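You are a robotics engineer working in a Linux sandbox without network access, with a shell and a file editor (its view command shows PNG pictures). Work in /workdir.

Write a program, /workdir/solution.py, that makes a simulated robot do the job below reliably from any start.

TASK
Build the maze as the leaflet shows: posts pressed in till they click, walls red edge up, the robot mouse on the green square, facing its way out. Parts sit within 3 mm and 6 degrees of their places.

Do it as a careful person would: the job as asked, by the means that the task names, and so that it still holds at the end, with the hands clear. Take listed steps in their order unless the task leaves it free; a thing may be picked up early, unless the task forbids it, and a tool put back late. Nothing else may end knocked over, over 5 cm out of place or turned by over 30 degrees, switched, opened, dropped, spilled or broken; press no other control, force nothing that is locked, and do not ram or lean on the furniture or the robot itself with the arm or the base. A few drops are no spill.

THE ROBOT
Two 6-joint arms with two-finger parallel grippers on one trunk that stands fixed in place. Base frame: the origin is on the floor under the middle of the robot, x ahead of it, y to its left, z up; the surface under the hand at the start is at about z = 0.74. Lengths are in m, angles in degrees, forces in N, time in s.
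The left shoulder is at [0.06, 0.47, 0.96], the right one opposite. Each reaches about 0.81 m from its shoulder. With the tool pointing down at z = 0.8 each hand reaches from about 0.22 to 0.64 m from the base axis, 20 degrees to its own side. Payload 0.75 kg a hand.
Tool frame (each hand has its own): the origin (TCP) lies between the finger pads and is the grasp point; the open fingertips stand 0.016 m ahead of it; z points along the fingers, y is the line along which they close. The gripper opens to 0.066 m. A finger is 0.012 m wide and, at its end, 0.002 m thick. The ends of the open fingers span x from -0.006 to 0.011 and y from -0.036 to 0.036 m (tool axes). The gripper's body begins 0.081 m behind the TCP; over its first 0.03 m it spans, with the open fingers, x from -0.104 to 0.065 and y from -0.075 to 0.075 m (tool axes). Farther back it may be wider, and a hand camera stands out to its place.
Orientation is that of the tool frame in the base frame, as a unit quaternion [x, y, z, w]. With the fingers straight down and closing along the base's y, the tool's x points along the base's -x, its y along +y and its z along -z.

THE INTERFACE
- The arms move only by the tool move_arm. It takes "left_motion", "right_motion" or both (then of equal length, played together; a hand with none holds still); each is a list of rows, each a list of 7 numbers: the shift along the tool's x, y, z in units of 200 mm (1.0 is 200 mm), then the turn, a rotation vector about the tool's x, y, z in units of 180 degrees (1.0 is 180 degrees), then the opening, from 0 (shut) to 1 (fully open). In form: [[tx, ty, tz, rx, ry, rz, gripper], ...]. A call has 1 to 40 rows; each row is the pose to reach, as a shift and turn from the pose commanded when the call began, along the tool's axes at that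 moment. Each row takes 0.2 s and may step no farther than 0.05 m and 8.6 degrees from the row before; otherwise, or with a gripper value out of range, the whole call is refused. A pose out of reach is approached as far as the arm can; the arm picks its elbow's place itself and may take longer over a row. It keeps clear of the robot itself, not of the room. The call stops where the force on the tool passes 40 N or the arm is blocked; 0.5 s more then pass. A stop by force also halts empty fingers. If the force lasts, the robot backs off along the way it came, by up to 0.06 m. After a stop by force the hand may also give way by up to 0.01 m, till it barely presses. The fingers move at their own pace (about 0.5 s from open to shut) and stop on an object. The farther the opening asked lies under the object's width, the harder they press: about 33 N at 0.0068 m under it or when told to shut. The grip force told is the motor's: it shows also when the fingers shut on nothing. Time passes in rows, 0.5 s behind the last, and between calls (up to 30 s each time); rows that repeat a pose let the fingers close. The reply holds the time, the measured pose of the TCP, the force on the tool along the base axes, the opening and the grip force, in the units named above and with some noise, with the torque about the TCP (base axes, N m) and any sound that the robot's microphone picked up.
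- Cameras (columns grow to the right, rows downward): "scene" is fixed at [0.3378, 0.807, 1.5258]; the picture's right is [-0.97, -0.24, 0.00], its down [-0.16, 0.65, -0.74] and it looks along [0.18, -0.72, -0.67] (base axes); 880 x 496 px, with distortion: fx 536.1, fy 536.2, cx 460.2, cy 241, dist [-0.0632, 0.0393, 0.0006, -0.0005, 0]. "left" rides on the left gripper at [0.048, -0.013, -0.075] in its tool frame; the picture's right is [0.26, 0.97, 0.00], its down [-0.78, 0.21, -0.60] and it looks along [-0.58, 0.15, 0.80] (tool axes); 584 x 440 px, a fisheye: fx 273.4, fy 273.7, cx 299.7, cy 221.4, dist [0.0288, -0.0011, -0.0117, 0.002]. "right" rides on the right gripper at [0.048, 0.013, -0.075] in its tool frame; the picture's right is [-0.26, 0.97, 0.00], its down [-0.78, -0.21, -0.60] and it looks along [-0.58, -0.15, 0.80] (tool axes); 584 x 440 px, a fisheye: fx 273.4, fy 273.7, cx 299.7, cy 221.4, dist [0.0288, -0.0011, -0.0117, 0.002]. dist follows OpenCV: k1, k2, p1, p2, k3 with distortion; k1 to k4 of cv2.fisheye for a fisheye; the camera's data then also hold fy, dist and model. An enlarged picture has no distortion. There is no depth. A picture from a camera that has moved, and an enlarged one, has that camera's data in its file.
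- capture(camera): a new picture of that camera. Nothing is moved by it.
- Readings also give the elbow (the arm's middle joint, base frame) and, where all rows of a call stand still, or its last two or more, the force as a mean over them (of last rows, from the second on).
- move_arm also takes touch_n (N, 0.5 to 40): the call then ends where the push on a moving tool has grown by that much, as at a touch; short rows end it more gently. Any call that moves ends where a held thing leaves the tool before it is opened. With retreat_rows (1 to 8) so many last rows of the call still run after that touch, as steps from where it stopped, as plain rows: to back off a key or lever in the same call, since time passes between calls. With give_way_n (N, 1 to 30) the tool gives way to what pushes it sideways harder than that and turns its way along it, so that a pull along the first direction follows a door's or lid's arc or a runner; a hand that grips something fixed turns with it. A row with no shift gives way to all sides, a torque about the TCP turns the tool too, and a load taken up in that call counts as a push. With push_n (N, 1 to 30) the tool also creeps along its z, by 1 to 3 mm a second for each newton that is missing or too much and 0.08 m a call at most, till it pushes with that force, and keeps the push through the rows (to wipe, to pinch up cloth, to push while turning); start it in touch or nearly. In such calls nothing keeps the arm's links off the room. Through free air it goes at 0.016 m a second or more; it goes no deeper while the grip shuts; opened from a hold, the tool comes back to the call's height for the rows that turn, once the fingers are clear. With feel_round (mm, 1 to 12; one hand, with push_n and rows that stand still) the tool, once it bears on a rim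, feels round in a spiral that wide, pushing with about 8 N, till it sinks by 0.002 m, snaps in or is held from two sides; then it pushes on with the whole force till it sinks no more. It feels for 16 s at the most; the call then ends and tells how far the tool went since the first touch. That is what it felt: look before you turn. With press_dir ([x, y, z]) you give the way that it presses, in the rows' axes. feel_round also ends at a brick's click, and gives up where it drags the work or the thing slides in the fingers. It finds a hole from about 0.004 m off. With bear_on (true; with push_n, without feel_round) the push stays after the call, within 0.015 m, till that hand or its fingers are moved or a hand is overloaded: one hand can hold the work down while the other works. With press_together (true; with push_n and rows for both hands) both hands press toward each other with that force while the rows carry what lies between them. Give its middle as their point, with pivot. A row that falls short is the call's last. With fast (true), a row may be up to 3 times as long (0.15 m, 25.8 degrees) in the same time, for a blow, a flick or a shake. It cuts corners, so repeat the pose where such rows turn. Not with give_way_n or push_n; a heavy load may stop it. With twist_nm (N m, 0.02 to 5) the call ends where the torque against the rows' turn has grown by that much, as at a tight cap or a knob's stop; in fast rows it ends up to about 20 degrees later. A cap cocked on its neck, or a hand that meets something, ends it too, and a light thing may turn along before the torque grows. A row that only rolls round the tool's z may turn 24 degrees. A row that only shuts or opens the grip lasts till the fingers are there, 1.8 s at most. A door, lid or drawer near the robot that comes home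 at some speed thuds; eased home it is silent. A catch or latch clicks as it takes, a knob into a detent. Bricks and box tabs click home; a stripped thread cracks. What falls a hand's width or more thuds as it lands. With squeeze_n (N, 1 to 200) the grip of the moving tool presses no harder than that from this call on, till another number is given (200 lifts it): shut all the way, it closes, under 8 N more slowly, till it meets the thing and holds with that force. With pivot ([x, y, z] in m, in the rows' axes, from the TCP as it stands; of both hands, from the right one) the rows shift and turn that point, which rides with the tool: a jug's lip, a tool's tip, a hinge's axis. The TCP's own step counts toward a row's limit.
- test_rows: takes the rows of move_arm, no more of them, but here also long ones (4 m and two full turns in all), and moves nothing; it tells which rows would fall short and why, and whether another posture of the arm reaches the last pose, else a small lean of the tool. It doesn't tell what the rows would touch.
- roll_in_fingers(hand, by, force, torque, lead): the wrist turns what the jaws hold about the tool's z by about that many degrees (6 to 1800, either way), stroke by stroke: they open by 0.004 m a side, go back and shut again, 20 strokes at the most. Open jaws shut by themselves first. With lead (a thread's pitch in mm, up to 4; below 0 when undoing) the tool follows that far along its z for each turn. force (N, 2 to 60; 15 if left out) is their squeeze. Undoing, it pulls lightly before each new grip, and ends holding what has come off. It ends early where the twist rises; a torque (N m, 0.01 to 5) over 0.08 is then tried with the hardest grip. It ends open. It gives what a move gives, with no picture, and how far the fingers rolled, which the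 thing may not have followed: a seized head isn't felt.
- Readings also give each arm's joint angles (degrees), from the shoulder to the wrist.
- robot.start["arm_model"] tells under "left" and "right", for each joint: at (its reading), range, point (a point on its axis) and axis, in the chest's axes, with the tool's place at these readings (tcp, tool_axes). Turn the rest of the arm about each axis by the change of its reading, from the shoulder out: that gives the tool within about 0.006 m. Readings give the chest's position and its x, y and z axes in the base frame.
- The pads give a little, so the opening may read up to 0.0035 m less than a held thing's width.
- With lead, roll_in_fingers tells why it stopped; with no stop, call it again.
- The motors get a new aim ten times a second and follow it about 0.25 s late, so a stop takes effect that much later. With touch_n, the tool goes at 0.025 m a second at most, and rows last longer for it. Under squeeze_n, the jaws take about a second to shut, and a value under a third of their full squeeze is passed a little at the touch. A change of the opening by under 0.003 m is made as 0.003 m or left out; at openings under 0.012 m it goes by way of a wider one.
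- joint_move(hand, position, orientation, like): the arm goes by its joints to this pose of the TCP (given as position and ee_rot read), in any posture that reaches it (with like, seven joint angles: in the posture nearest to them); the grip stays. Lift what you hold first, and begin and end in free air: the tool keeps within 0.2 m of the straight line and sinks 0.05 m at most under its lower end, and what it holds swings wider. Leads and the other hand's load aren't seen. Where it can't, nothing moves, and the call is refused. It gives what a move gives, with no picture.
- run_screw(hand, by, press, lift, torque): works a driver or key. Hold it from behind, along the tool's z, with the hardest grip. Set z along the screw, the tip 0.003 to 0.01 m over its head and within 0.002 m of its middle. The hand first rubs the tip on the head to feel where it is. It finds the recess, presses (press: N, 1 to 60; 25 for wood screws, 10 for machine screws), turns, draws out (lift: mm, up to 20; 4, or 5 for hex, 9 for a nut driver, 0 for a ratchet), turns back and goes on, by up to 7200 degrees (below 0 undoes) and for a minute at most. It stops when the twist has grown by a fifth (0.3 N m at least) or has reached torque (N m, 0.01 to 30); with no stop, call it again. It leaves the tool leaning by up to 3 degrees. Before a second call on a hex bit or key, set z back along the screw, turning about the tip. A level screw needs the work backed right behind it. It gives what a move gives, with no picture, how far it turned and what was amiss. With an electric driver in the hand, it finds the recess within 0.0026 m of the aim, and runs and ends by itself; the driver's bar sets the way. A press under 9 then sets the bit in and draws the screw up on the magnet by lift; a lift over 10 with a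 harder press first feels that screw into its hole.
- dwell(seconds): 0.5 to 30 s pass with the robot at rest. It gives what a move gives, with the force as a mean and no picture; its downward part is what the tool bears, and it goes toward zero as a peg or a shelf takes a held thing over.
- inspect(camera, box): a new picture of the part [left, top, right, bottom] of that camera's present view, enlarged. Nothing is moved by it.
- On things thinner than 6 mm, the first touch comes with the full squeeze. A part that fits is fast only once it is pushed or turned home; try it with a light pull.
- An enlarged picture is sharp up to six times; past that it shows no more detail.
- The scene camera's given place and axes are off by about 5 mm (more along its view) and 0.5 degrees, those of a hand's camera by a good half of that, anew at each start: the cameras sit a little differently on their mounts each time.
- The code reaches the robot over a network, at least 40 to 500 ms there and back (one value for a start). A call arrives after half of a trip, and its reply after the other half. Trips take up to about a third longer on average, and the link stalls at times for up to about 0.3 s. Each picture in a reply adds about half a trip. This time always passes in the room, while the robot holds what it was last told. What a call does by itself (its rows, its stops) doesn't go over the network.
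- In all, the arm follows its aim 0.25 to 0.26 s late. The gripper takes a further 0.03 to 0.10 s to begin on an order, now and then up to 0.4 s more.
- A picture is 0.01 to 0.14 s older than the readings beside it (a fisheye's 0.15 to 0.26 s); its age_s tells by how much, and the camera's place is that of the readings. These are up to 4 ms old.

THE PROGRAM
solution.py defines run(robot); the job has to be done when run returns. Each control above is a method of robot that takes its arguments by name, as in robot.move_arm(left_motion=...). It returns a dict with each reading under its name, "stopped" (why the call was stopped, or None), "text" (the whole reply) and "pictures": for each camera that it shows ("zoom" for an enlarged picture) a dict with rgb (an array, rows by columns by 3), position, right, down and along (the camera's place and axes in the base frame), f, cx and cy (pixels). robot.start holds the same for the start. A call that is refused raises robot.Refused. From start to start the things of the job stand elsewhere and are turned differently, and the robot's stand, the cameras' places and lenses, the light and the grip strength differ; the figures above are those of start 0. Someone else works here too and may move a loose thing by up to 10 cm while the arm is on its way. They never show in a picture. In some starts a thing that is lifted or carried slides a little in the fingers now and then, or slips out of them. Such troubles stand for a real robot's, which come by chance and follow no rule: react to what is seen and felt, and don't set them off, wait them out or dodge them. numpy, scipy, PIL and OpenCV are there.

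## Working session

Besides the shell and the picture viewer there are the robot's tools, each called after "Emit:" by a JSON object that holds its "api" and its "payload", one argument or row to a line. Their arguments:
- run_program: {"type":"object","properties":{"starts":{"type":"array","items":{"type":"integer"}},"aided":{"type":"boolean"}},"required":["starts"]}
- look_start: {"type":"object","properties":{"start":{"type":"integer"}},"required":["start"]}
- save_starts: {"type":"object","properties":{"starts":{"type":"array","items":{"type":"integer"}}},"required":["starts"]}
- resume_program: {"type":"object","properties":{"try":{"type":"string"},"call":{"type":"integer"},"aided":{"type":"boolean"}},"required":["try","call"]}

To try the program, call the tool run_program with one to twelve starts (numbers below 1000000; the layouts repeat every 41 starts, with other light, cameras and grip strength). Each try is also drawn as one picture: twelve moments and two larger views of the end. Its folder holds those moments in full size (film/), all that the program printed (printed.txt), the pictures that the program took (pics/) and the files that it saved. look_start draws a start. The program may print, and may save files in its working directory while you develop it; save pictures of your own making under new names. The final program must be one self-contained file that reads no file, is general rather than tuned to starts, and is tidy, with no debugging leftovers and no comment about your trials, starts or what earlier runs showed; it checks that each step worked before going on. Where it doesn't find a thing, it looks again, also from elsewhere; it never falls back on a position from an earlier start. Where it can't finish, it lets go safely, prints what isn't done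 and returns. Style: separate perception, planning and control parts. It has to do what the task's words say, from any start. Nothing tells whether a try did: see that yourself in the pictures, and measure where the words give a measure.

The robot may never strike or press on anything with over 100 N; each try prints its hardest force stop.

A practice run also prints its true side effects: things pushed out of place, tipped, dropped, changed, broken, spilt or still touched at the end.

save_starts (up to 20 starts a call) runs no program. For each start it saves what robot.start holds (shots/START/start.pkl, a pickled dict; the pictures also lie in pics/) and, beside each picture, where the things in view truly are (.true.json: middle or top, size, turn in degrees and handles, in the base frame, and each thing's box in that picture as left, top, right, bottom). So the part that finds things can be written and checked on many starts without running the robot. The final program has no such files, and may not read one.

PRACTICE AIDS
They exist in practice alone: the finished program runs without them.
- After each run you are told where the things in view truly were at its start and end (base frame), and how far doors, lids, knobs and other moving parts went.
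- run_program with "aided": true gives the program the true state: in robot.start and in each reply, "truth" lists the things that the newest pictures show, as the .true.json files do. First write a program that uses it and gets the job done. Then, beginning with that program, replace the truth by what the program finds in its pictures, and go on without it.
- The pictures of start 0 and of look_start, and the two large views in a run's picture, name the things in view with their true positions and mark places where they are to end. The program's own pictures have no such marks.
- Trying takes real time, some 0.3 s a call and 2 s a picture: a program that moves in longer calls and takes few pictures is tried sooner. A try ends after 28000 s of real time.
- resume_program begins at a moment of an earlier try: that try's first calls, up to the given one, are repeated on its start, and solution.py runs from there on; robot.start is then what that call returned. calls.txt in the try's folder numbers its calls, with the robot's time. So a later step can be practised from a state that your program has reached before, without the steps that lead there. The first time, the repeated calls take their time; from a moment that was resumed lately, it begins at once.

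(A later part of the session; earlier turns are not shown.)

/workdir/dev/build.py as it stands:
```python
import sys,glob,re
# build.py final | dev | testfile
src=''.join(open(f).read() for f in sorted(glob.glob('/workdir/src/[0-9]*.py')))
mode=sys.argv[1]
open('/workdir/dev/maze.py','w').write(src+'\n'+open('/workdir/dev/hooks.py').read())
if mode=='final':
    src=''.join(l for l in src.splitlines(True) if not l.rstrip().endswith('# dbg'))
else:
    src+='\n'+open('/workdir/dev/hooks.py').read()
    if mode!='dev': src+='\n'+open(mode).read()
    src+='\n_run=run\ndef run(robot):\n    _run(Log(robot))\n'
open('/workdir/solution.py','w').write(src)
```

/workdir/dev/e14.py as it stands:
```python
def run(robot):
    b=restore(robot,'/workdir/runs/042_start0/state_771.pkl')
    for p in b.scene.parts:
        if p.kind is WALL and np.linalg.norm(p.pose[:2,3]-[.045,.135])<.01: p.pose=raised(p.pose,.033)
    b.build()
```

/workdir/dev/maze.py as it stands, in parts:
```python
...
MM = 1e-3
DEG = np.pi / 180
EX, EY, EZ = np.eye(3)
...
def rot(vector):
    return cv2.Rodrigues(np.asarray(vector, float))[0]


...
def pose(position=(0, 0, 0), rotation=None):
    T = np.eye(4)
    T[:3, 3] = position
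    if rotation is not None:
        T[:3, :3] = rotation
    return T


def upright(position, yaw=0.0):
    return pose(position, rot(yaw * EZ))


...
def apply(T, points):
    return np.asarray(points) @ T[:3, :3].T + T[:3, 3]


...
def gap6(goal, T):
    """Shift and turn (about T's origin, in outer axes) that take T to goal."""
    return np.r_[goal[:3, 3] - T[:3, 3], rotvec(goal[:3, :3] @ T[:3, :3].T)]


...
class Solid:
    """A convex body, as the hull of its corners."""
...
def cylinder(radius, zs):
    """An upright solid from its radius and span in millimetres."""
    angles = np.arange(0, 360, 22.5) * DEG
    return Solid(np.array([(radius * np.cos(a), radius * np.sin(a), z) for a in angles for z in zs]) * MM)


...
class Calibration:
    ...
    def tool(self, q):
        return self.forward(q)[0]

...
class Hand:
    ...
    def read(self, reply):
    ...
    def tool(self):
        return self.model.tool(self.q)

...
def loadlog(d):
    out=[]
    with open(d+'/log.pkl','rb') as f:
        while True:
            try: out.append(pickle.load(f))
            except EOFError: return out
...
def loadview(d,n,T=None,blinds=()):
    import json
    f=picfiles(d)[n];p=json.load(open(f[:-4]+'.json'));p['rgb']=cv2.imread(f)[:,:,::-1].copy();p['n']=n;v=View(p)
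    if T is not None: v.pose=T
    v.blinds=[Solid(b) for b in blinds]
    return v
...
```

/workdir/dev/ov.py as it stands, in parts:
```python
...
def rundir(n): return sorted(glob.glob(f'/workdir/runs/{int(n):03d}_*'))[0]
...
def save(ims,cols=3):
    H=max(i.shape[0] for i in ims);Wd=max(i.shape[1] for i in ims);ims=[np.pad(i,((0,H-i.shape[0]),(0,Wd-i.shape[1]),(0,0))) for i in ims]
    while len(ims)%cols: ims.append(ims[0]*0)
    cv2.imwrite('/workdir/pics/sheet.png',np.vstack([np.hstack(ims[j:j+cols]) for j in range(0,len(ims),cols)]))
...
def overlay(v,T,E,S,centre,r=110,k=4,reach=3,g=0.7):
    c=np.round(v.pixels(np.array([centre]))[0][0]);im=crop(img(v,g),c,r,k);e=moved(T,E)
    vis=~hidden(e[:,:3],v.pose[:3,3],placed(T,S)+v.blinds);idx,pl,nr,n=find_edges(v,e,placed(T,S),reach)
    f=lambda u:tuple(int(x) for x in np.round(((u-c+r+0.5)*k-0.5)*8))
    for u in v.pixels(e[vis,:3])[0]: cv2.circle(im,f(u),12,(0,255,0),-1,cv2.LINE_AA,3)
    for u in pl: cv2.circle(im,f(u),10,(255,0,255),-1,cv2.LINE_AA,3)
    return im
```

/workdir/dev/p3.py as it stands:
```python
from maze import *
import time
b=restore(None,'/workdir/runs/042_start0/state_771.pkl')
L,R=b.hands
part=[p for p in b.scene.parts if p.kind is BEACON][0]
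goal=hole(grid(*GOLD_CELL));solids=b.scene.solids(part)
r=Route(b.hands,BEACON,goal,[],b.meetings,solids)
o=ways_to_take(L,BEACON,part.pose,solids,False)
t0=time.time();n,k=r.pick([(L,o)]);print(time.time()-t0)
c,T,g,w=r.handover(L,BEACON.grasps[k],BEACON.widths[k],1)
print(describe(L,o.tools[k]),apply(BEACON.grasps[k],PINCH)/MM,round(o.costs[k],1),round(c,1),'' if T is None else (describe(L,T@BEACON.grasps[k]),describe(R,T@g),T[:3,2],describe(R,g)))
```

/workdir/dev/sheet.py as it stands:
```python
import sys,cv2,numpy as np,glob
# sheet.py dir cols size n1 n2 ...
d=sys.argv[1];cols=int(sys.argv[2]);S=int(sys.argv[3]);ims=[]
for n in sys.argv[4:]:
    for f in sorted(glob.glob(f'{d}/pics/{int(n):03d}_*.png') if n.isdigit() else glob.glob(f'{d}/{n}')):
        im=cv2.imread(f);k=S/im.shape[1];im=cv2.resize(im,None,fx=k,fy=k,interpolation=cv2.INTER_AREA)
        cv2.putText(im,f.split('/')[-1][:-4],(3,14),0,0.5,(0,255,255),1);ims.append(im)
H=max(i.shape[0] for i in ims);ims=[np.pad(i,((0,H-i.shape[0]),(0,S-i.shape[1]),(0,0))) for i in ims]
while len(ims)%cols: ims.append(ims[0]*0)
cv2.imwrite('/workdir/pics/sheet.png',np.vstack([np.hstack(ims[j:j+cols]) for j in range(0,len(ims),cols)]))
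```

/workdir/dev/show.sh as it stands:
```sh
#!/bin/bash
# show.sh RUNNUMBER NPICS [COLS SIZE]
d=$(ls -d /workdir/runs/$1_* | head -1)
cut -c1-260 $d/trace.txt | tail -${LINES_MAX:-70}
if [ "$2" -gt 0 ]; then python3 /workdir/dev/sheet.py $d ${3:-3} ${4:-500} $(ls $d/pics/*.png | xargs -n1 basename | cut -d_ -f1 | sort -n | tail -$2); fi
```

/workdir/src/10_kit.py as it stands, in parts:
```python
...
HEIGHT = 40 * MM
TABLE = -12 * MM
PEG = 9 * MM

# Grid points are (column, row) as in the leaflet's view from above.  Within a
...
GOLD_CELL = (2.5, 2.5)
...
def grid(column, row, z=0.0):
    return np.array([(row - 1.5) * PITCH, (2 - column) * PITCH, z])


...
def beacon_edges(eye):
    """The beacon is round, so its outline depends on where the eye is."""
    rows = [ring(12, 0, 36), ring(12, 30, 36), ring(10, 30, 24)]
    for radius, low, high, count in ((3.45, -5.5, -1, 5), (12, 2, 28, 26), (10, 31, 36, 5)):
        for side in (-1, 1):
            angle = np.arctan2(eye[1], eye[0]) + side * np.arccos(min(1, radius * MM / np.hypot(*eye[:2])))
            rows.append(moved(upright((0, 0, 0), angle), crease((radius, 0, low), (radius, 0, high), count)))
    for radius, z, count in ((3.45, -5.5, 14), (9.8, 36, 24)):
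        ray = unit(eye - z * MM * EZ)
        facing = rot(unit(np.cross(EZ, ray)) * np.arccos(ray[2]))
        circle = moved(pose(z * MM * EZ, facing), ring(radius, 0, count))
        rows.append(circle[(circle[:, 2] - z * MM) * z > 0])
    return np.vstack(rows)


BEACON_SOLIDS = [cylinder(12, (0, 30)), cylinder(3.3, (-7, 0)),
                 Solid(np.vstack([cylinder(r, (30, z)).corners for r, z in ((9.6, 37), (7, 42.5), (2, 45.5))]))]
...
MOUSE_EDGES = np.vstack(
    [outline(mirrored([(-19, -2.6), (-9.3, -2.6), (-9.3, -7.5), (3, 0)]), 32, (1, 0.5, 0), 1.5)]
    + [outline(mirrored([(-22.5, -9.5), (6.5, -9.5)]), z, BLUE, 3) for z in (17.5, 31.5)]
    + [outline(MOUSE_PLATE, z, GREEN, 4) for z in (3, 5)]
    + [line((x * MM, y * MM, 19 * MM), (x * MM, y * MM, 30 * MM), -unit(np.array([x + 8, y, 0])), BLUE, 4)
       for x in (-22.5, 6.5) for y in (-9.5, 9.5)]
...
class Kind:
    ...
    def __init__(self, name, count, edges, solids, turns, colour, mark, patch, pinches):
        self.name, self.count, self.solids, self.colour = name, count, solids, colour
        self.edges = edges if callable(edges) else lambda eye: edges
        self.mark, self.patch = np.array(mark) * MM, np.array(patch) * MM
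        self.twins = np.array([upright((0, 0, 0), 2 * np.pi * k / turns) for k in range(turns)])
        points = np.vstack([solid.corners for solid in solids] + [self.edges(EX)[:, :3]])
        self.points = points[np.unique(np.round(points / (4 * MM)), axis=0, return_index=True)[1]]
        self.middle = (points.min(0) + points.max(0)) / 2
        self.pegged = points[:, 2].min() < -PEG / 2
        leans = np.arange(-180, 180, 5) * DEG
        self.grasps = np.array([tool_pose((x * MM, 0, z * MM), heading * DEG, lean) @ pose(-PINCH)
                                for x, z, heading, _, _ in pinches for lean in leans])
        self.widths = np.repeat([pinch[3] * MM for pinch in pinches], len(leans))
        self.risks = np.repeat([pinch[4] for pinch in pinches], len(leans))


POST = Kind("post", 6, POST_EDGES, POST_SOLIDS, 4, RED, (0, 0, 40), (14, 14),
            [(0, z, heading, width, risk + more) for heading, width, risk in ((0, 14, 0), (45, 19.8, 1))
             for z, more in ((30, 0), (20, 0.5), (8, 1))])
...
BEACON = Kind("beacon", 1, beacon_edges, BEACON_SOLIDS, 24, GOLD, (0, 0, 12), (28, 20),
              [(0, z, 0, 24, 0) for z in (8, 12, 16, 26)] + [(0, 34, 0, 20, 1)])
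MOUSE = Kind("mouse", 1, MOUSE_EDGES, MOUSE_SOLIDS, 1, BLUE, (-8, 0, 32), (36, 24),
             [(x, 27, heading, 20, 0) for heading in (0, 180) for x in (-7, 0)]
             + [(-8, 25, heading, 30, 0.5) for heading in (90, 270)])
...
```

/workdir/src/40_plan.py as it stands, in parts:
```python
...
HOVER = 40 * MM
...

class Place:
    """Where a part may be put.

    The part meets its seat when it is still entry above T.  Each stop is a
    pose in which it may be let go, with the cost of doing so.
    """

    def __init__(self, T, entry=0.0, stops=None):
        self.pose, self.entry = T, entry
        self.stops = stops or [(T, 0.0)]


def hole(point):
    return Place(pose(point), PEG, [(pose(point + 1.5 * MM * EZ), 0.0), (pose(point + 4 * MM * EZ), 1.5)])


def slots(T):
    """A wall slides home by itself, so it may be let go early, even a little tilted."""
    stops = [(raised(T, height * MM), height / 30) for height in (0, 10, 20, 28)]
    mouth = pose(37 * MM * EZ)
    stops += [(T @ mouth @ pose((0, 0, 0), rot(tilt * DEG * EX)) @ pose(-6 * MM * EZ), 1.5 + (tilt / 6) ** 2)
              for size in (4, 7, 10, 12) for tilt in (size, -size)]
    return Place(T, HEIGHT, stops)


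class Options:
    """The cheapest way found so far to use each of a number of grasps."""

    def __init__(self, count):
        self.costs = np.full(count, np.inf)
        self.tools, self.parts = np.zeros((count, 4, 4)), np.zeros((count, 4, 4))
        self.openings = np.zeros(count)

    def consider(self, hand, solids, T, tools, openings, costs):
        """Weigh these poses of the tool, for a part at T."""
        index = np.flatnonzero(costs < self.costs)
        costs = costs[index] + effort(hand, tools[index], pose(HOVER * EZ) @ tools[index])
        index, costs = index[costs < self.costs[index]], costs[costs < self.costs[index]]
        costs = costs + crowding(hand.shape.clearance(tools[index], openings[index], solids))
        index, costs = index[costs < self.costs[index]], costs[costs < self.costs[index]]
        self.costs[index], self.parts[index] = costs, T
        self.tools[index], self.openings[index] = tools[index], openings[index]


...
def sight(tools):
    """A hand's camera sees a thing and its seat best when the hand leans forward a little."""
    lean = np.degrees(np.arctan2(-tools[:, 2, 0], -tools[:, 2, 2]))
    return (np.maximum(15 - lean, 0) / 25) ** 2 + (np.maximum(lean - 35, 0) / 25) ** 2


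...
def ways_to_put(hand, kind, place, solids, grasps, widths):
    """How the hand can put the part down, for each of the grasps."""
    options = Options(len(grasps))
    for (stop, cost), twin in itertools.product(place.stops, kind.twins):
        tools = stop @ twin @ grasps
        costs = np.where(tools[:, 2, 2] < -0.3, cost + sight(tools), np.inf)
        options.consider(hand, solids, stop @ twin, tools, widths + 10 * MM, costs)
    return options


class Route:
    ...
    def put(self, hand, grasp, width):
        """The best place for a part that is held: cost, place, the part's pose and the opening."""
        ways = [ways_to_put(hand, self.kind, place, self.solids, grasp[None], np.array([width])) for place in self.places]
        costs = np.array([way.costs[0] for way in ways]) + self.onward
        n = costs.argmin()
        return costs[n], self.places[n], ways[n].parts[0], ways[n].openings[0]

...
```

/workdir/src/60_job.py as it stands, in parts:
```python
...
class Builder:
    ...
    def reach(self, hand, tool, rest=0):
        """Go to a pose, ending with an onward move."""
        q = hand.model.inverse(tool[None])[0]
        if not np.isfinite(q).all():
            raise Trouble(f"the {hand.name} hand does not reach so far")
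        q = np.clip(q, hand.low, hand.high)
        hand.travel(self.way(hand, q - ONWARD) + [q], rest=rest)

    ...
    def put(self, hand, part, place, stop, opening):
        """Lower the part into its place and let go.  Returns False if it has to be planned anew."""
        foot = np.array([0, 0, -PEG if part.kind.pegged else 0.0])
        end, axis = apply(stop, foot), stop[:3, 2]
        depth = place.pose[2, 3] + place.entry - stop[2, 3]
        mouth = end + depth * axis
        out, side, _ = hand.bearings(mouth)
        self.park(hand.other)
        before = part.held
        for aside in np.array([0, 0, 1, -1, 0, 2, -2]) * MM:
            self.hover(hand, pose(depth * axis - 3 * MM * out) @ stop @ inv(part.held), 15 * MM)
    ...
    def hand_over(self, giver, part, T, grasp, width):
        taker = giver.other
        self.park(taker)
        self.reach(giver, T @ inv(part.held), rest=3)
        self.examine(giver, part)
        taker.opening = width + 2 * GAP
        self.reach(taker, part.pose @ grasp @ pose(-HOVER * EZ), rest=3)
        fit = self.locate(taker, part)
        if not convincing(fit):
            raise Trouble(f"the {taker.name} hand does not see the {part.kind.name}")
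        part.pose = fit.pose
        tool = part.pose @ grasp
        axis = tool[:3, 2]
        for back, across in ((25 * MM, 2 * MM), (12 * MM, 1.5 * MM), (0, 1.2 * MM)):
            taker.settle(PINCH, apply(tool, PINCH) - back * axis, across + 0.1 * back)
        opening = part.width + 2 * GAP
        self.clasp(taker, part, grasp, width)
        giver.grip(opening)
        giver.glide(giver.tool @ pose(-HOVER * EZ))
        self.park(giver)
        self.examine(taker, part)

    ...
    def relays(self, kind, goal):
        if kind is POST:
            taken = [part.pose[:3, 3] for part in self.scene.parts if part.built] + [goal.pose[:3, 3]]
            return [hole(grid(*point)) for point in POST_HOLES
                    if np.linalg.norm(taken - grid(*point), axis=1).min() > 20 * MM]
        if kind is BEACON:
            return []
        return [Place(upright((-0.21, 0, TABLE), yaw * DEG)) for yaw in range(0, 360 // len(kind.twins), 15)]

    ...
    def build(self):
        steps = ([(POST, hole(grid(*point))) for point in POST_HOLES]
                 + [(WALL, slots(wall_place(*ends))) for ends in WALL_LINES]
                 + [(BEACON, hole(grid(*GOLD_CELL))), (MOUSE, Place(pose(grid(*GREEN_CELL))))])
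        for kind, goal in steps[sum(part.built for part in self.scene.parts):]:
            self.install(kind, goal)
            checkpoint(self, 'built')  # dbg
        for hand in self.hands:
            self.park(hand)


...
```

View /workdir/pics/sheet.png

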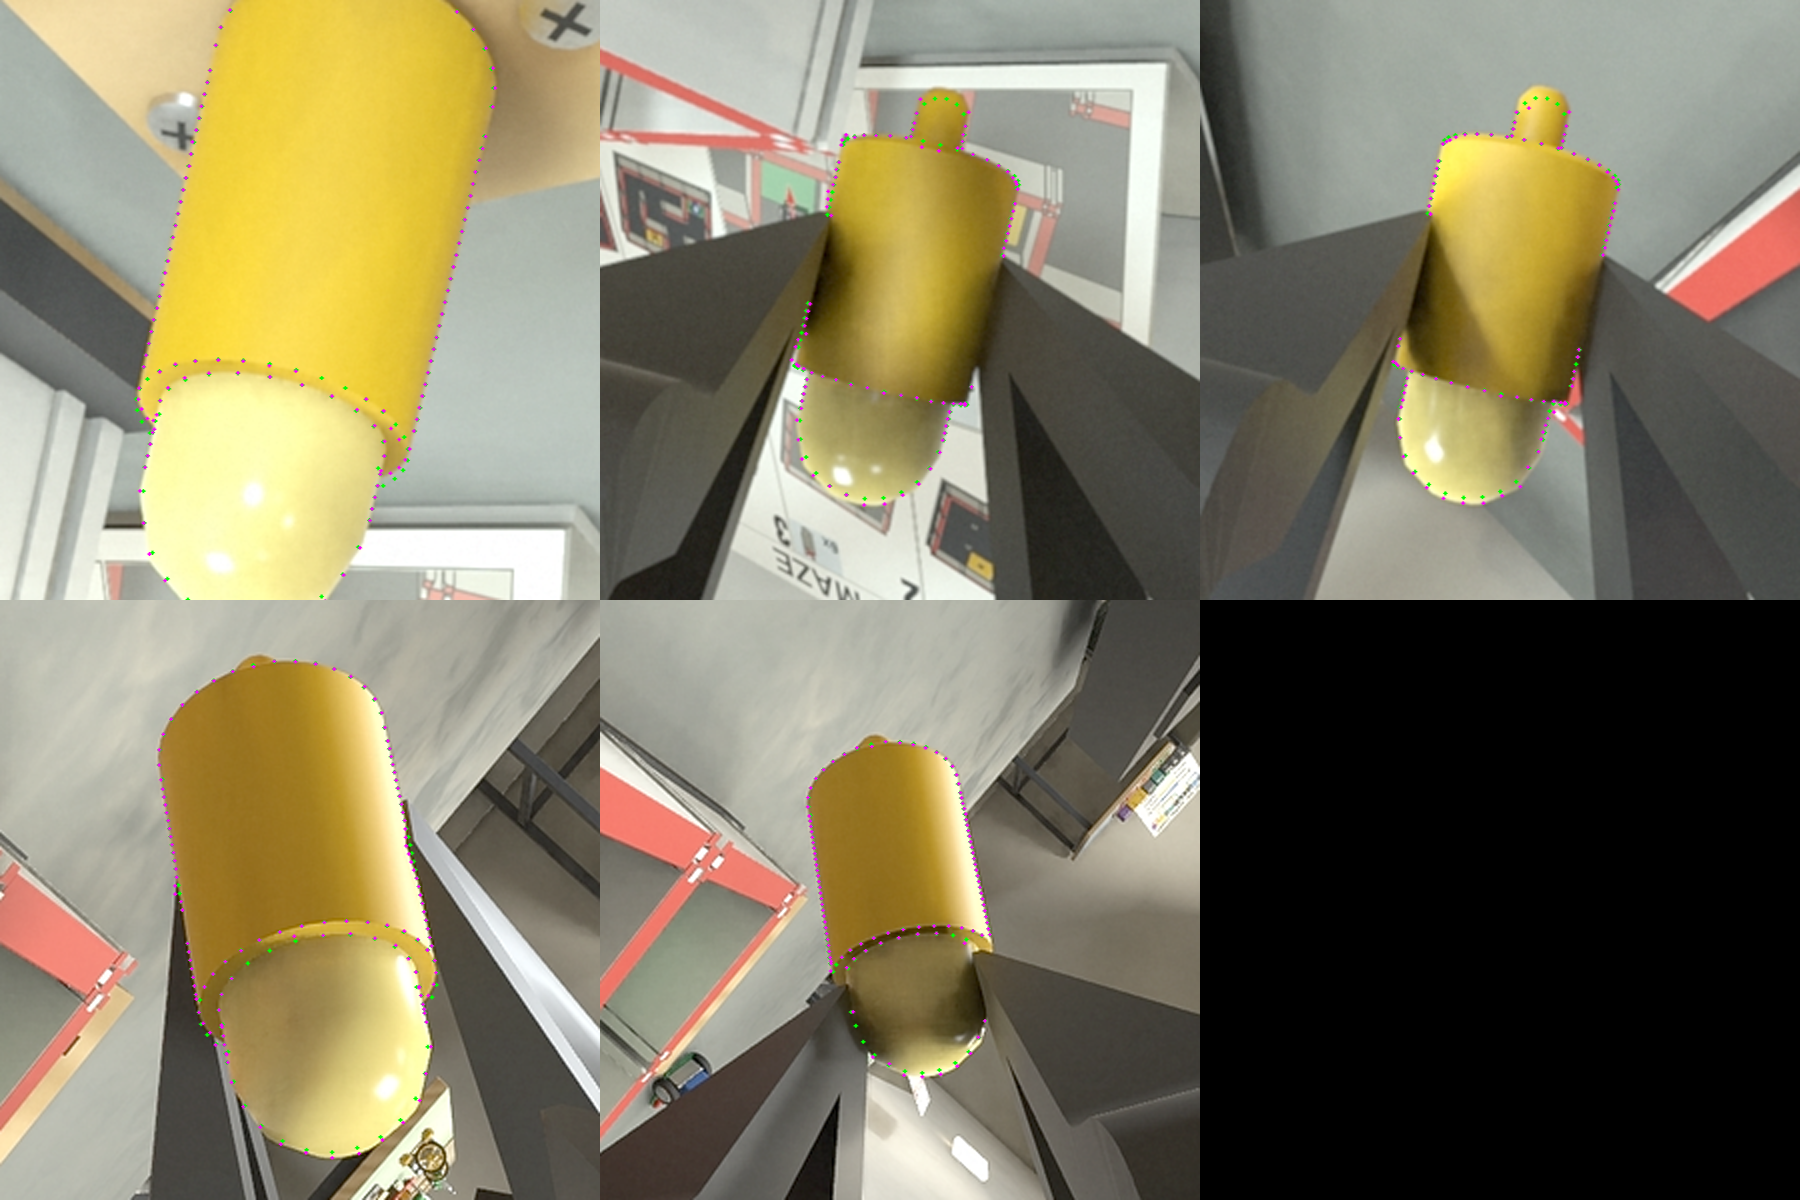

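```bash
cd /workdir && python3 - <<'E'
p='src/10_kit.py';s=open(p).read()
s=s.replace("((3.45, -5.5, -1, 5),","((3.45, -6.5, -1, 5),").replace("((3.45, -5.5, 14),","((3.45, -6.8, 14),").replace("cylinder(3.3, (-7, 0))","Solid(np.vstack([cylinder(3.3, (-7, 0)).corners, (0, 0, -10 * MM)]))")
s=s.replace("self.pegged = points[:, 2].min() < -PEG / 2","self.peg = -min(solid.low[2] for solid in solids)\n        self.pegged = self.peg > 1 * MM")
s=s.replace("PEG = 9 * MM\n","")
open(p,'w').write(s)
p='src/40_plan.py';s=open(p).read()
s=s.replace("def hole(point):\n    return Place(pose(point), PEG,","def hole(point, kind):\n    return Place(pose(point), kind.peg,")
open(p,'w').write(s)
p='src/60_job.py';s=open(p).read()
s=s.replace("foot = np.array([0, 0, -PEG if part.kind.pegged else 0.0])","foot = -part.kind.peg * EZ").replace("hole(grid(*point))","hole(grid(*point), POST)").replace("hole(grid(*GOLD_CELL))","hole(grid(*GOLD_CELL), BEACON)")
open(p,'w').write(s)
E
grep -n "PEG\b" src/*; python3 dev/build.py dev/e14.py
```

```text
(no output)
```

Emit:
{"api": "resume_program", "payload": {
  "try": "042_start0",
  "call": 771,
  "aided": true
}}

```text
start 0: the program crashed; ended at 871 s after 26 calls; force stops 0; side effects: maze beacon is still touched; picture: runs/045_start0/film.png
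truly, at the start (base frame, m): maze wall middle [0.344, -0.26, 0.76], turned -89.0 degrees; maze wall middle [0.395, -0.229, 0.76], turned -70.0 degrees; maze wall middle [0.472, -0.284, 0.76], turned -82.0 degrees; maze wall middle [0.537, -0.32, 0.76], turned -111.0 degrees; maze wall middle [0.61, -0.316, 0.76], turned -99.0 degrees; maze wall middle [0.704, -0.334, 0.76], turned -105.0 degrees; goal beacon middle [0.645, 0.265, 0.77], turned 90.0 degrees; robot mouse middle [0.603, 0.413, 0.756], turned -50.0 degrees; maze post middle [0.455, 0.325, 0.768], turned -90.0 degrees; maze post middle [0.505, 0.325, 0.768], turned -90.0 degrees; maze post middle [0.555, 0.325, 0.768], turned -90.0 degrees; maze post middle [0.455, 0.275, 0.768], turned -90.0 degrees; maze post middle [0.505, 0.275, 0.768], turned -90.0 degrees; maze post middle [0.555, 0.275, 0.768], turned -90.0 degrees
truly, at the end (base frame, m): maze wall middle [0.605, -0.045, 0.772], turned -90.0 degrees; maze wall middle [0.65, 0.0, 0.772], turned 0.0 degrees; maze wall middle [0.47, 0.09, 0.772], turned 0.0 degrees; maze wall middle [0.606, 0.137, 0.805], turned -90.0 degrees; maze wall middle [0.515, 0.045, 0.772], turned -90.0 degrees; maze wall middle [0.56, -0.09, 0.772], turned -180.0 degrees; goal beacon middle [0.4, -0.001, 0.853], turned 42.0 degrees; robot mouse middle [0.603, 0.413, 0.756], turned -50.0 degrees; maze post middle [0.515, 0.0, 0.768], turned 180.0 degrees; maze post middle [0.515, 0.09, 0.768], turned -91.0 degrees; maze post middle [0.605, 0.09, 0.768], turned -2.0 degrees; maze post middle [0.605, 0.0, 0.768], turned 179.0 degrees; maze post middle [0.515, -0.09, 0.768], turned 87.0 degrees; maze post middle [0.605, -0.09, 0.768], turned 90.0 degrees; leaflet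 middle [0.85, 0.022, 0.873], turned -93.0 degrees
Traceback (most recent call last):
  File "solution.py", line 1795, in run
    _run(Log(robot))
    ~~~~^^^^^^^^^^^^
  File "solution.py", line 1791, in run
    b.build()
    ~~~~~~~^^
  File "solution.py", line 1679, in build
    self.install(kind, goal)
    ~~~~~~~~~~~~^^^^^^^^^^^^
  File "solution.py", line 1659, in install
    raise Trouble("no way")
<run_path>.Trouble: no way
```

```bash
cd /workdir && LINES_MAX=100 dev/show.sh 045 6 3 500; cat runs/045_start0/printed.txt | tail -3
```

```text
[0 p0] == TAKE beacon [ 86.91 266.49   0.  ] l lean 55 hd -48 roll 0 J2 52 J4 93 J5 35 [ 0.  0. 12.] skew 0.00 cost 1.16
[3 p1] locate beacon 105 131 [ 85.79 265.72   0.4 ] moved [-1.12 -0.77  0.4   0.07 -0.39 -0.65] TRUE d [-0.7 -0.7 -0.2] dyaw 3.7 tilt 0/0.4
[3 p1]    from [-8.85  0.35 57.1 ]
[4 p1]    down 27.05 [-6.97 -0.6  26.5 ]
[5 p1]    down 12.03 [-3.09 -0.75 12.54]
[6 p1]    down 4.51 [-0.6  -1.22  4.35]
[7 p1]    down 0.76 [-0.05 -1.7   0.83]
[8 p1]    down 0.00 [-0.6  -1.53 -0.32]
[9 p1]    fix [-0.2  -0.76 -0.53]
[10 p1] clasp 22.60 24.00 [-8.93  1.12  4.92] [ 0.34 -0.07  0.29]
[11 p1]    draw [0.32 0.6  4.6 ] [-1.4 -0.3 -6.4]
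[12 p1]    draw [ 1.56 -0.11 13.32] [11.5 -0.6 -7.1]
[14 p2] examine 118 153 slip [-0.54  1.02  1.28 -0.52 -2.29  1.76] board 140 211 [-0.15 -0.27  0.04] at [ 89.36 262.39  51.87] TRUE d [-0.6  0.4  0.4] dyaw 4.7 tilt 1/2.7
[14 p2] CHECKPOINT taken 785
[14 p2] == HANDOVER 16.29 l lean 45 hd -108 roll -13 J2 43 J4 54 J5 60 r lean 48 hd 94 roll 11 J2 34 J4 63 J5 42
[16 p3] examine 127 147 slip [ 0.38 -0.17 -0.57  0.09  0.05  0.23] board 87 94 [0.73 0.93 0.01] at [-165.98    0.34   82.82] TRUE d [-0.1  0.4  0.9] dyaw 5.3 tilt 15/13.6
[18 p4] locate beacon 103 126 [-165.28    1.58   83.83] moved [ 0.7   1.24  1.01  4.69 -0.59  1.51] TRUE d [0.3 0.5 0.2] dyaw 3.8 tilt 15/16.7
[18 p4]    miss [-7.16 -6.74 11.73]
[19 p4]    miss [-0.86 -2.9  -0.62]
[19 p4]    miss [-8.79 -9.71  7.13]
[20 p4]    miss [-0.24 -0.74  0.68]
[20 p4]    miss [-7.6  -6.95  7.84]
[21 p4]    miss [ 0.24 -0.87  0.43]
[22 p4] clasp 18.40 20.00 [-5.17 -5.97  1.88] [ 0.45  0.65 -0.01]
[26 p5] examine 101 111 slip [-1.1   0.65  1.97 -0.59 -4.3   0.44] board 105 115 [-0.16 -0.2   0.97] at [-163.31    2.46   83.96] TRUE d [0.4 0.7 0. ] dyaw 6.0 tilt 15/16.7
  File "solution.py", line 1659, in install
    raise Trouble("no way")
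<run_path>.Trouble: no way
```

```bash
cd /workdir && python3 - <<'E'
p='src/40_plan.py';s=open(p).read()
a=s.index("class Place:");b=s.index("class Options:")
s=s[:a]+'''class Place:
    """Where a part may be put.

    The part meets its seat when it is still entry above T.  Each stop is a
    pose, seen from T, in which it may be let go, with the cost of doing so.
    """

    def __init__(self, T, entry=0.0, stops=()):
        self.pose, self.entry = T, entry
        self.stops = stops or [(np.eye(4), 0.0)]


def tilted(height, tilt, pivot):
    """A part raised by some millimetres and tilted by some degrees about a point on its axis."""
    return pose((height + pivot) * MM * EZ, rot(np.array(tilt) * DEG)) @ pose(-pivot * MM * EZ)


def hole(point, kind):
    """A peg slides in by itself once it is in the hole, a round one even if it leans."""
    stops = [(pose(1.5 * MM * EZ), 0.0), (pose(4 * MM * EZ), 1.5)]
    if kind is BEACON:
        stops += [(tilted(5.5, angle * EY, -7), 2 + (angle / 5) ** 2) for angle in (-10, -7, -4, 0, 4, 7, 10)]
    return Place(pose(point), kind.peg, stops)


def slots(T):
    """A wall slides home by itself, so it may be let go early, even a little tilted."""
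    stops = [(pose(height * MM * EZ), height / 30) for height in (0, 10, 20, 28)]
    stops += [(tilted(31, angle * EX, 6), 1.5 + (angle / 6) ** 2) for angle in (-12, -10, -7, -4, 4, 7, 10, 12)]
    return Place(T, HEIGHT, stops)


'''+s[b:]
s=s.replace('''        tools = stop @ twin @ grasps
        costs = np.where(tools[:, 2, 2] < -0.3, cost + sight(tools), np.inf)
        options.consider(hand, solids, stop @ twin, tools, widths + 10 * MM, costs)''','''        T = place.pose @ twin @ stop
        tools = T @ grasps
        costs = np.where(tools[:, 2, 2] < -0.3, cost + sight(tools), np.inf)
        options.consider(hand, solids, T, tools, widths + 10 * MM, costs)''')
open(p,'w').write(s)
p='src/60_job.py';s=open(p).read()
s=s.replace('''        axis = tool[:3, 2]
        for back''','''        if np.linalg.norm(gap6(tool, taker.tool)[3:]) > 2.5 * DEG:
            self.reach(taker, tool @ pose(-HOVER * EZ))
        axis = tool[:3, 2]
        for back''')
open(p,'w').write(s)
E
python3 dev/build.py dev/e14.py; cd dev; time python3 p3.py
```

```text
Traceback (most recent call last):
  File "/workdir/dev/p3.py", line 6, in <module>
    goal=hole(grid(*GOLD_CELL));solids=b.scene.solids(part)
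TypeError: hole() missing 1 required positional argument: 'kind'

real	0m0.621s
user	0m0.611s
sys	0m0.110s
```

Emit:
{"api": "resume_program", "payload": {
  "try": "042_start0",
  "call": 771,
  "aided": true
}}

```text
start 0: the program ran to its end; ended at 932 s after 73 calls; force stops 0; side effects: none; picture: runs/046_start0/film.png
truly, at the start (base frame, m): maze wall middle [0.344, -0.26, 0.76], turned -89.0 degrees; maze wall middle [0.395, -0.229, 0.76], turned -70.0 degrees; maze wall middle [0.472, -0.284, 0.76], turned -82.0 degrees; maze wall middle [0.537, -0.32, 0.76], turned -111.0 degrees; maze wall middle [0.61, -0.316, 0.76], turned -99.0 degrees; maze wall middle [0.704, -0.334, 0.76], turned -105.0 degrees; goal beacon middle [0.645, 0.265, 0.77], turned 90.0 degrees; robot mouse middle [0.603, 0.413, 0.756], turned -50.0 degrees; maze post middle [0.455, 0.325, 0.768], turned -90.0 degrees; maze post middle [0.505, 0.325, 0.768], turned -90.0 degrees; maze post middle [0.555, 0.325, 0.768], turned -90.0 degrees; maze post middle [0.455, 0.275, 0.768], turned -90.0 degrees; maze post middle [0.505, 0.275, 0.768], turned -90.0 degrees; maze post middle [0.555, 0.275, 0.768], turned -90.0 degrees
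truly, at the end (base frame, m): maze wall middle [0.605, -0.045, 0.772], turned -90.0 degrees; maze wall middle [0.65, 0.0, 0.772], turned 0.0 degrees; maze wall middle [0.47, 0.09, 0.772], turned 0.0 degrees; maze wall middle [0.606, 0.137, 0.805], turned -90.0 degrees; maze wall middle [0.515, 0.045, 0.772], turned -90.0 degrees; maze wall middle [0.56, -0.09, 0.772], turned -180.0 degrees; goal beacon middle [0.65, -0.045, 0.77], turned -22.0 degrees; robot mouse middle [0.482, 0.127, 0.768], turned -90.0 degrees; maze post middle [0.515, 0.0, 0.768], turned 180.0 degrees; maze post middle [0.515, 0.09, 0.768], turned -91.0 degrees; maze post middle [0.605, 0.09, 0.768], turned -2.0 degrees; maze post middle [0.605, 0.0, 0.768], turned 179.0 degrees; maze post middle [0.515, -0.09, 0.768], turned 87.0 degrees; maze post middle [0.605, -0.09, 0.768], turned 90.0 degrees
```

```bash
cd /workdir && LINES_MAX=100 dev/show.sh 046 6 3 500 | tail -n +14; cat runs/046_start0/printed.txt | tail -3
```

```text
[14 p2] == HANDOVER 16.15 l lean 46 hd -107 roll -12 J2 43 J4 55 J5 59 r lean 48 hd 94 roll 11 J2 34 J4 63 J5 42
[16 p3] examine 115 139 slip [ 0.07 -0.08 -0.18 -0.13  0.09  0.17] board 90 98 [0.89 0.92 0.02] at [-166.06   -0.09   82.54] TRUE d [-0.1  0.9  0.2] dyaw -0.7 tilt 15/13.8
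[18 p4] locate beacon 109 128 [-165.2     0.66   84.18] moved [ 0.86  0.74  1.64  3.43 -0.4   0.01] TRUE d [ 0.2  0.2 -0.3] dyaw -0.7 tilt 15/16.1
[19 p4]    miss [-10.11  -6.92   9.68]
[20 p4]    miss [ 0.1  -1.21  0.47]
[20 p4]    miss [-7.84 -7.78  8.4 ]
[21 p4]    miss [ 0.74 -2.    0.56]
[21 p4]    miss [-6.66 -8.    7.88]
[22 p4]    miss [-0.1  -0.55  0.18]
[23 p4] clasp 18.40 20.00 [-6.8  -6.53  2.65] [ 0.39  0.07 -0.21]
[27 p5] examine 103 111 slip [ 0.43  0.03  0.09  0.31 -0.21 -0.12] board 147 171 [ 0.36 -0.39  0.35] at [-164.59    1.47   84.98] TRUE d [ 0.6  0.6 -1. ] dyaw -0.3 tilt 15/16.4
[27 p5] == PUT beacon goal [ 90.  -45.    1.5] r lean 40 hd 30 roll 0 J2 67 J4 -7 J5 38 cost 3.36
[29 p6] examine 88 108 slip [ 0.17 -0.24  1.01  0.04  0.08  0.12] board 90 95 [0.03 0.33 0.27] at [ 83.9  -51.81  25.26] TRUE d [ 0.1 -0.2 -0. ] dyaw -6.0 tilt 2/0.2
[29 p6]  twist [ 0.18 -0.13  0.03]
[29 p6]    from [-5.97 -1.96 14.26]
[30 p6]    down 5.63 [-2.77 -2.31  5.34]
[31 p6]    down 1.31 [-0.36 -2.05  1.16]
[32 p6]    down 0.00 [ 0.72 -1.27 -0.15]
[33 p6]    fix [ 0.87 -1.25 -0.54]
[34 p6]    fix [ 0.95 -1.17 -0.45]
[35 p6]    fix [ 0.82 -1.   -1.56]
[36 p6]    feel [-2.  0.] [-1.41 -0.78 -0.64] [-19.22  -0.31   3.2 ]
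[37 p6]    feel [-0.91  0.  ] [ 0.1   0.06 -1.92] [-21.33  -0.51   2.5 ]
[38 p6]    feel [0.1  0.06] [ 0.07  0.09 -4.65] [-18.82  -1.46   3.2 ]
[39 p6]    sink [ 90.3  -44.7   -0.04] [-17.7 -13.    2.9]
[40 p6] release [-0.09  0.11 -0.41]
[41 p6]    draw [ 0.43 -0.39 11.13] [-4.8 -3.8 -1.5]
[43 p7] locate beacon 94 130 [ 90.16 -44.9    0.32] moved [ 0.16  0.1   0.32 -0.12 -0.2   0.29] TRUE d [-0.1 -0.1 -0.1] dyaw -7.3 tilt 0/0.2
[43 p7] CHECKPOINT built 814
[43 p7] == TAKE mouse [ 42.14 413.31 -12.  ] l lean 5 hd 40 roll 0 J2 51 J4 -4 J5 66 [ 0.  0. 27.] skew 0.00 cost 1.36
[46 p8] locate mouse 73 126 [ 41.75 413.65 -11.81] moved [-0.4   0.34  0.19 -0.17  0.24  0.25] TRUE d [ 0.  -1.7 -0.2] dyaw -0.3 tilt 0/0.3
[46 p8]    from [-7.19 -1.55 26.22]
[47 p8]    down 11.61 [-2.41 -2.05 11.45]
[48 p8]    down 4.31 [-1.2  -1.4   3.97]
[49 p8]    down 0.65 [ 0.89 -1.38  0.46]
[50 p8]    down 0.00 [ 1.25 -1.42 -0.12]
[51 p8]    fix [ 1.46 -1.32 -0.12]
[52 p8]    fix [ 1.41 -0.72 -0.02]
[53 p8] clasp 18.90 20.00 [-10.72   0.67   2.12] [0.34 0.21 0.02]
[54 p8]    draw [-1.46  0.52  7.55] [-4.  -0.6 -4. ]
[56 p9] examine 91 129 slip [ 1.81  0.55  0.66 -0.25  1.07 -0.34] board 0 0 [0. 0. 0.] at [ 39.24 414.32  27.88] TRUE d [-0.1 -2.3  1.2] dyaw -0.7 tilt 2/2.5
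[56 p9] CHECKPOINT taken 827
[56 p9] == PUT mouse goal [-90. 135.   0.] l lean 6 hd -2 roll -0 J2 45 J4 -4 J5 62 cost 0.13
[58 p10] examine 75 129 slip [-1.63  0.11 -1.29 -0.72 -3.99  0.96] board 104 109 [-0.14 -0.57  0.17] at [-97.97 137.84  16.62] TRUE d [-0.5  0.5 -1.7] dyaw 1.1 tilt 1/3.9
[58 p10]  twist [-0.98  3.76  1.07]
[60 p11] examine 82 129 slip [ 2.73  0.11  0.88  0.12  5.56 -1.05] board 108 113 [ 0.12 -0.34  0.24] at [-100.75  140.41   13.4 ] TRUE d [ 0.7 -0.4 -0.2] dyaw -0.1 tilt 3/5.6
[60 p11]  twist [-0.06 -5.59 -1.12]
[62 p12] examine 80 123 slip [ 0.79  0.17 -1.1  -0.7   0.47 -0.04] board 106 111 [ 0.04 -0.2  -0.36] at [-97.56 139.7   13.8 ] TRUE d [ 1.9 -0.5 -0.8] dyaw -0.9 tilt 2/1.0
[62 p12]  twist [-0.72 -0.72  0.06]
[62 p12]    from [-8.84 -1.05 12.8 ]
[63 p12]    down 4.90 [-3.5   0.68  7.71]
[64 p12]    down 0.95 [-0.97  0.74  2.56]
[65 p12]    down 0.00 [-0.41 -0.13  0.23]
[66 p12]    sink [-88.06 133.27   2.76] [-9.3  8.7  5.5]
[67 p12]    sink [-84.81 130.83   2.52] [-9.6  8.6  6.7]
[68 p12]    sink [-81.14 127.64   2.35] [-9.7  8.1  8.9]
[69 p12] release [ 0.01  0.48 -0.13]
[70 p12]    draw [ 1.15 -0.32 10.39] [-6.8  5.9 -0.8]
[72 p13] locate mouse 11 144 [-92.62 134.07  -0.83] moved [-2.62 -0.93 -0.83 -0.2   0.07  0.91] TRUE d [13.1 -7.2  0.8] dyaw -0.9 tilt 0/0.2
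[72 p13] CHECKPOINT built 843
```

```bash
cd /workdir/dev && cat > t9.py <<'E'
exec(open('/workdir/dev/ov.py').read())
d=rundir(46);ims=[];k=0
recs=[x for x in loadlog(d) if x[0]=='keep' and x[1] in('held','locate')]
for i,x in enumerate(recs):
    vd,name,T0,T=x[2]
    if name!='mouse' or i in(9,11): continue
    v=loadview(d,i-len(recs),vd['pose'],vd['blinds'])
    if i==len(recs)-1: T=upright((-.0795,.127,0))
    ims.append(overlay(v,T,MOUSE_EDGES,MOUSE.solids,apply(T,MOUSE.middle),r=200,k=2,g=0.55))
save(ims,2)
E
python3 t9.py
```

```text
(no output)
```

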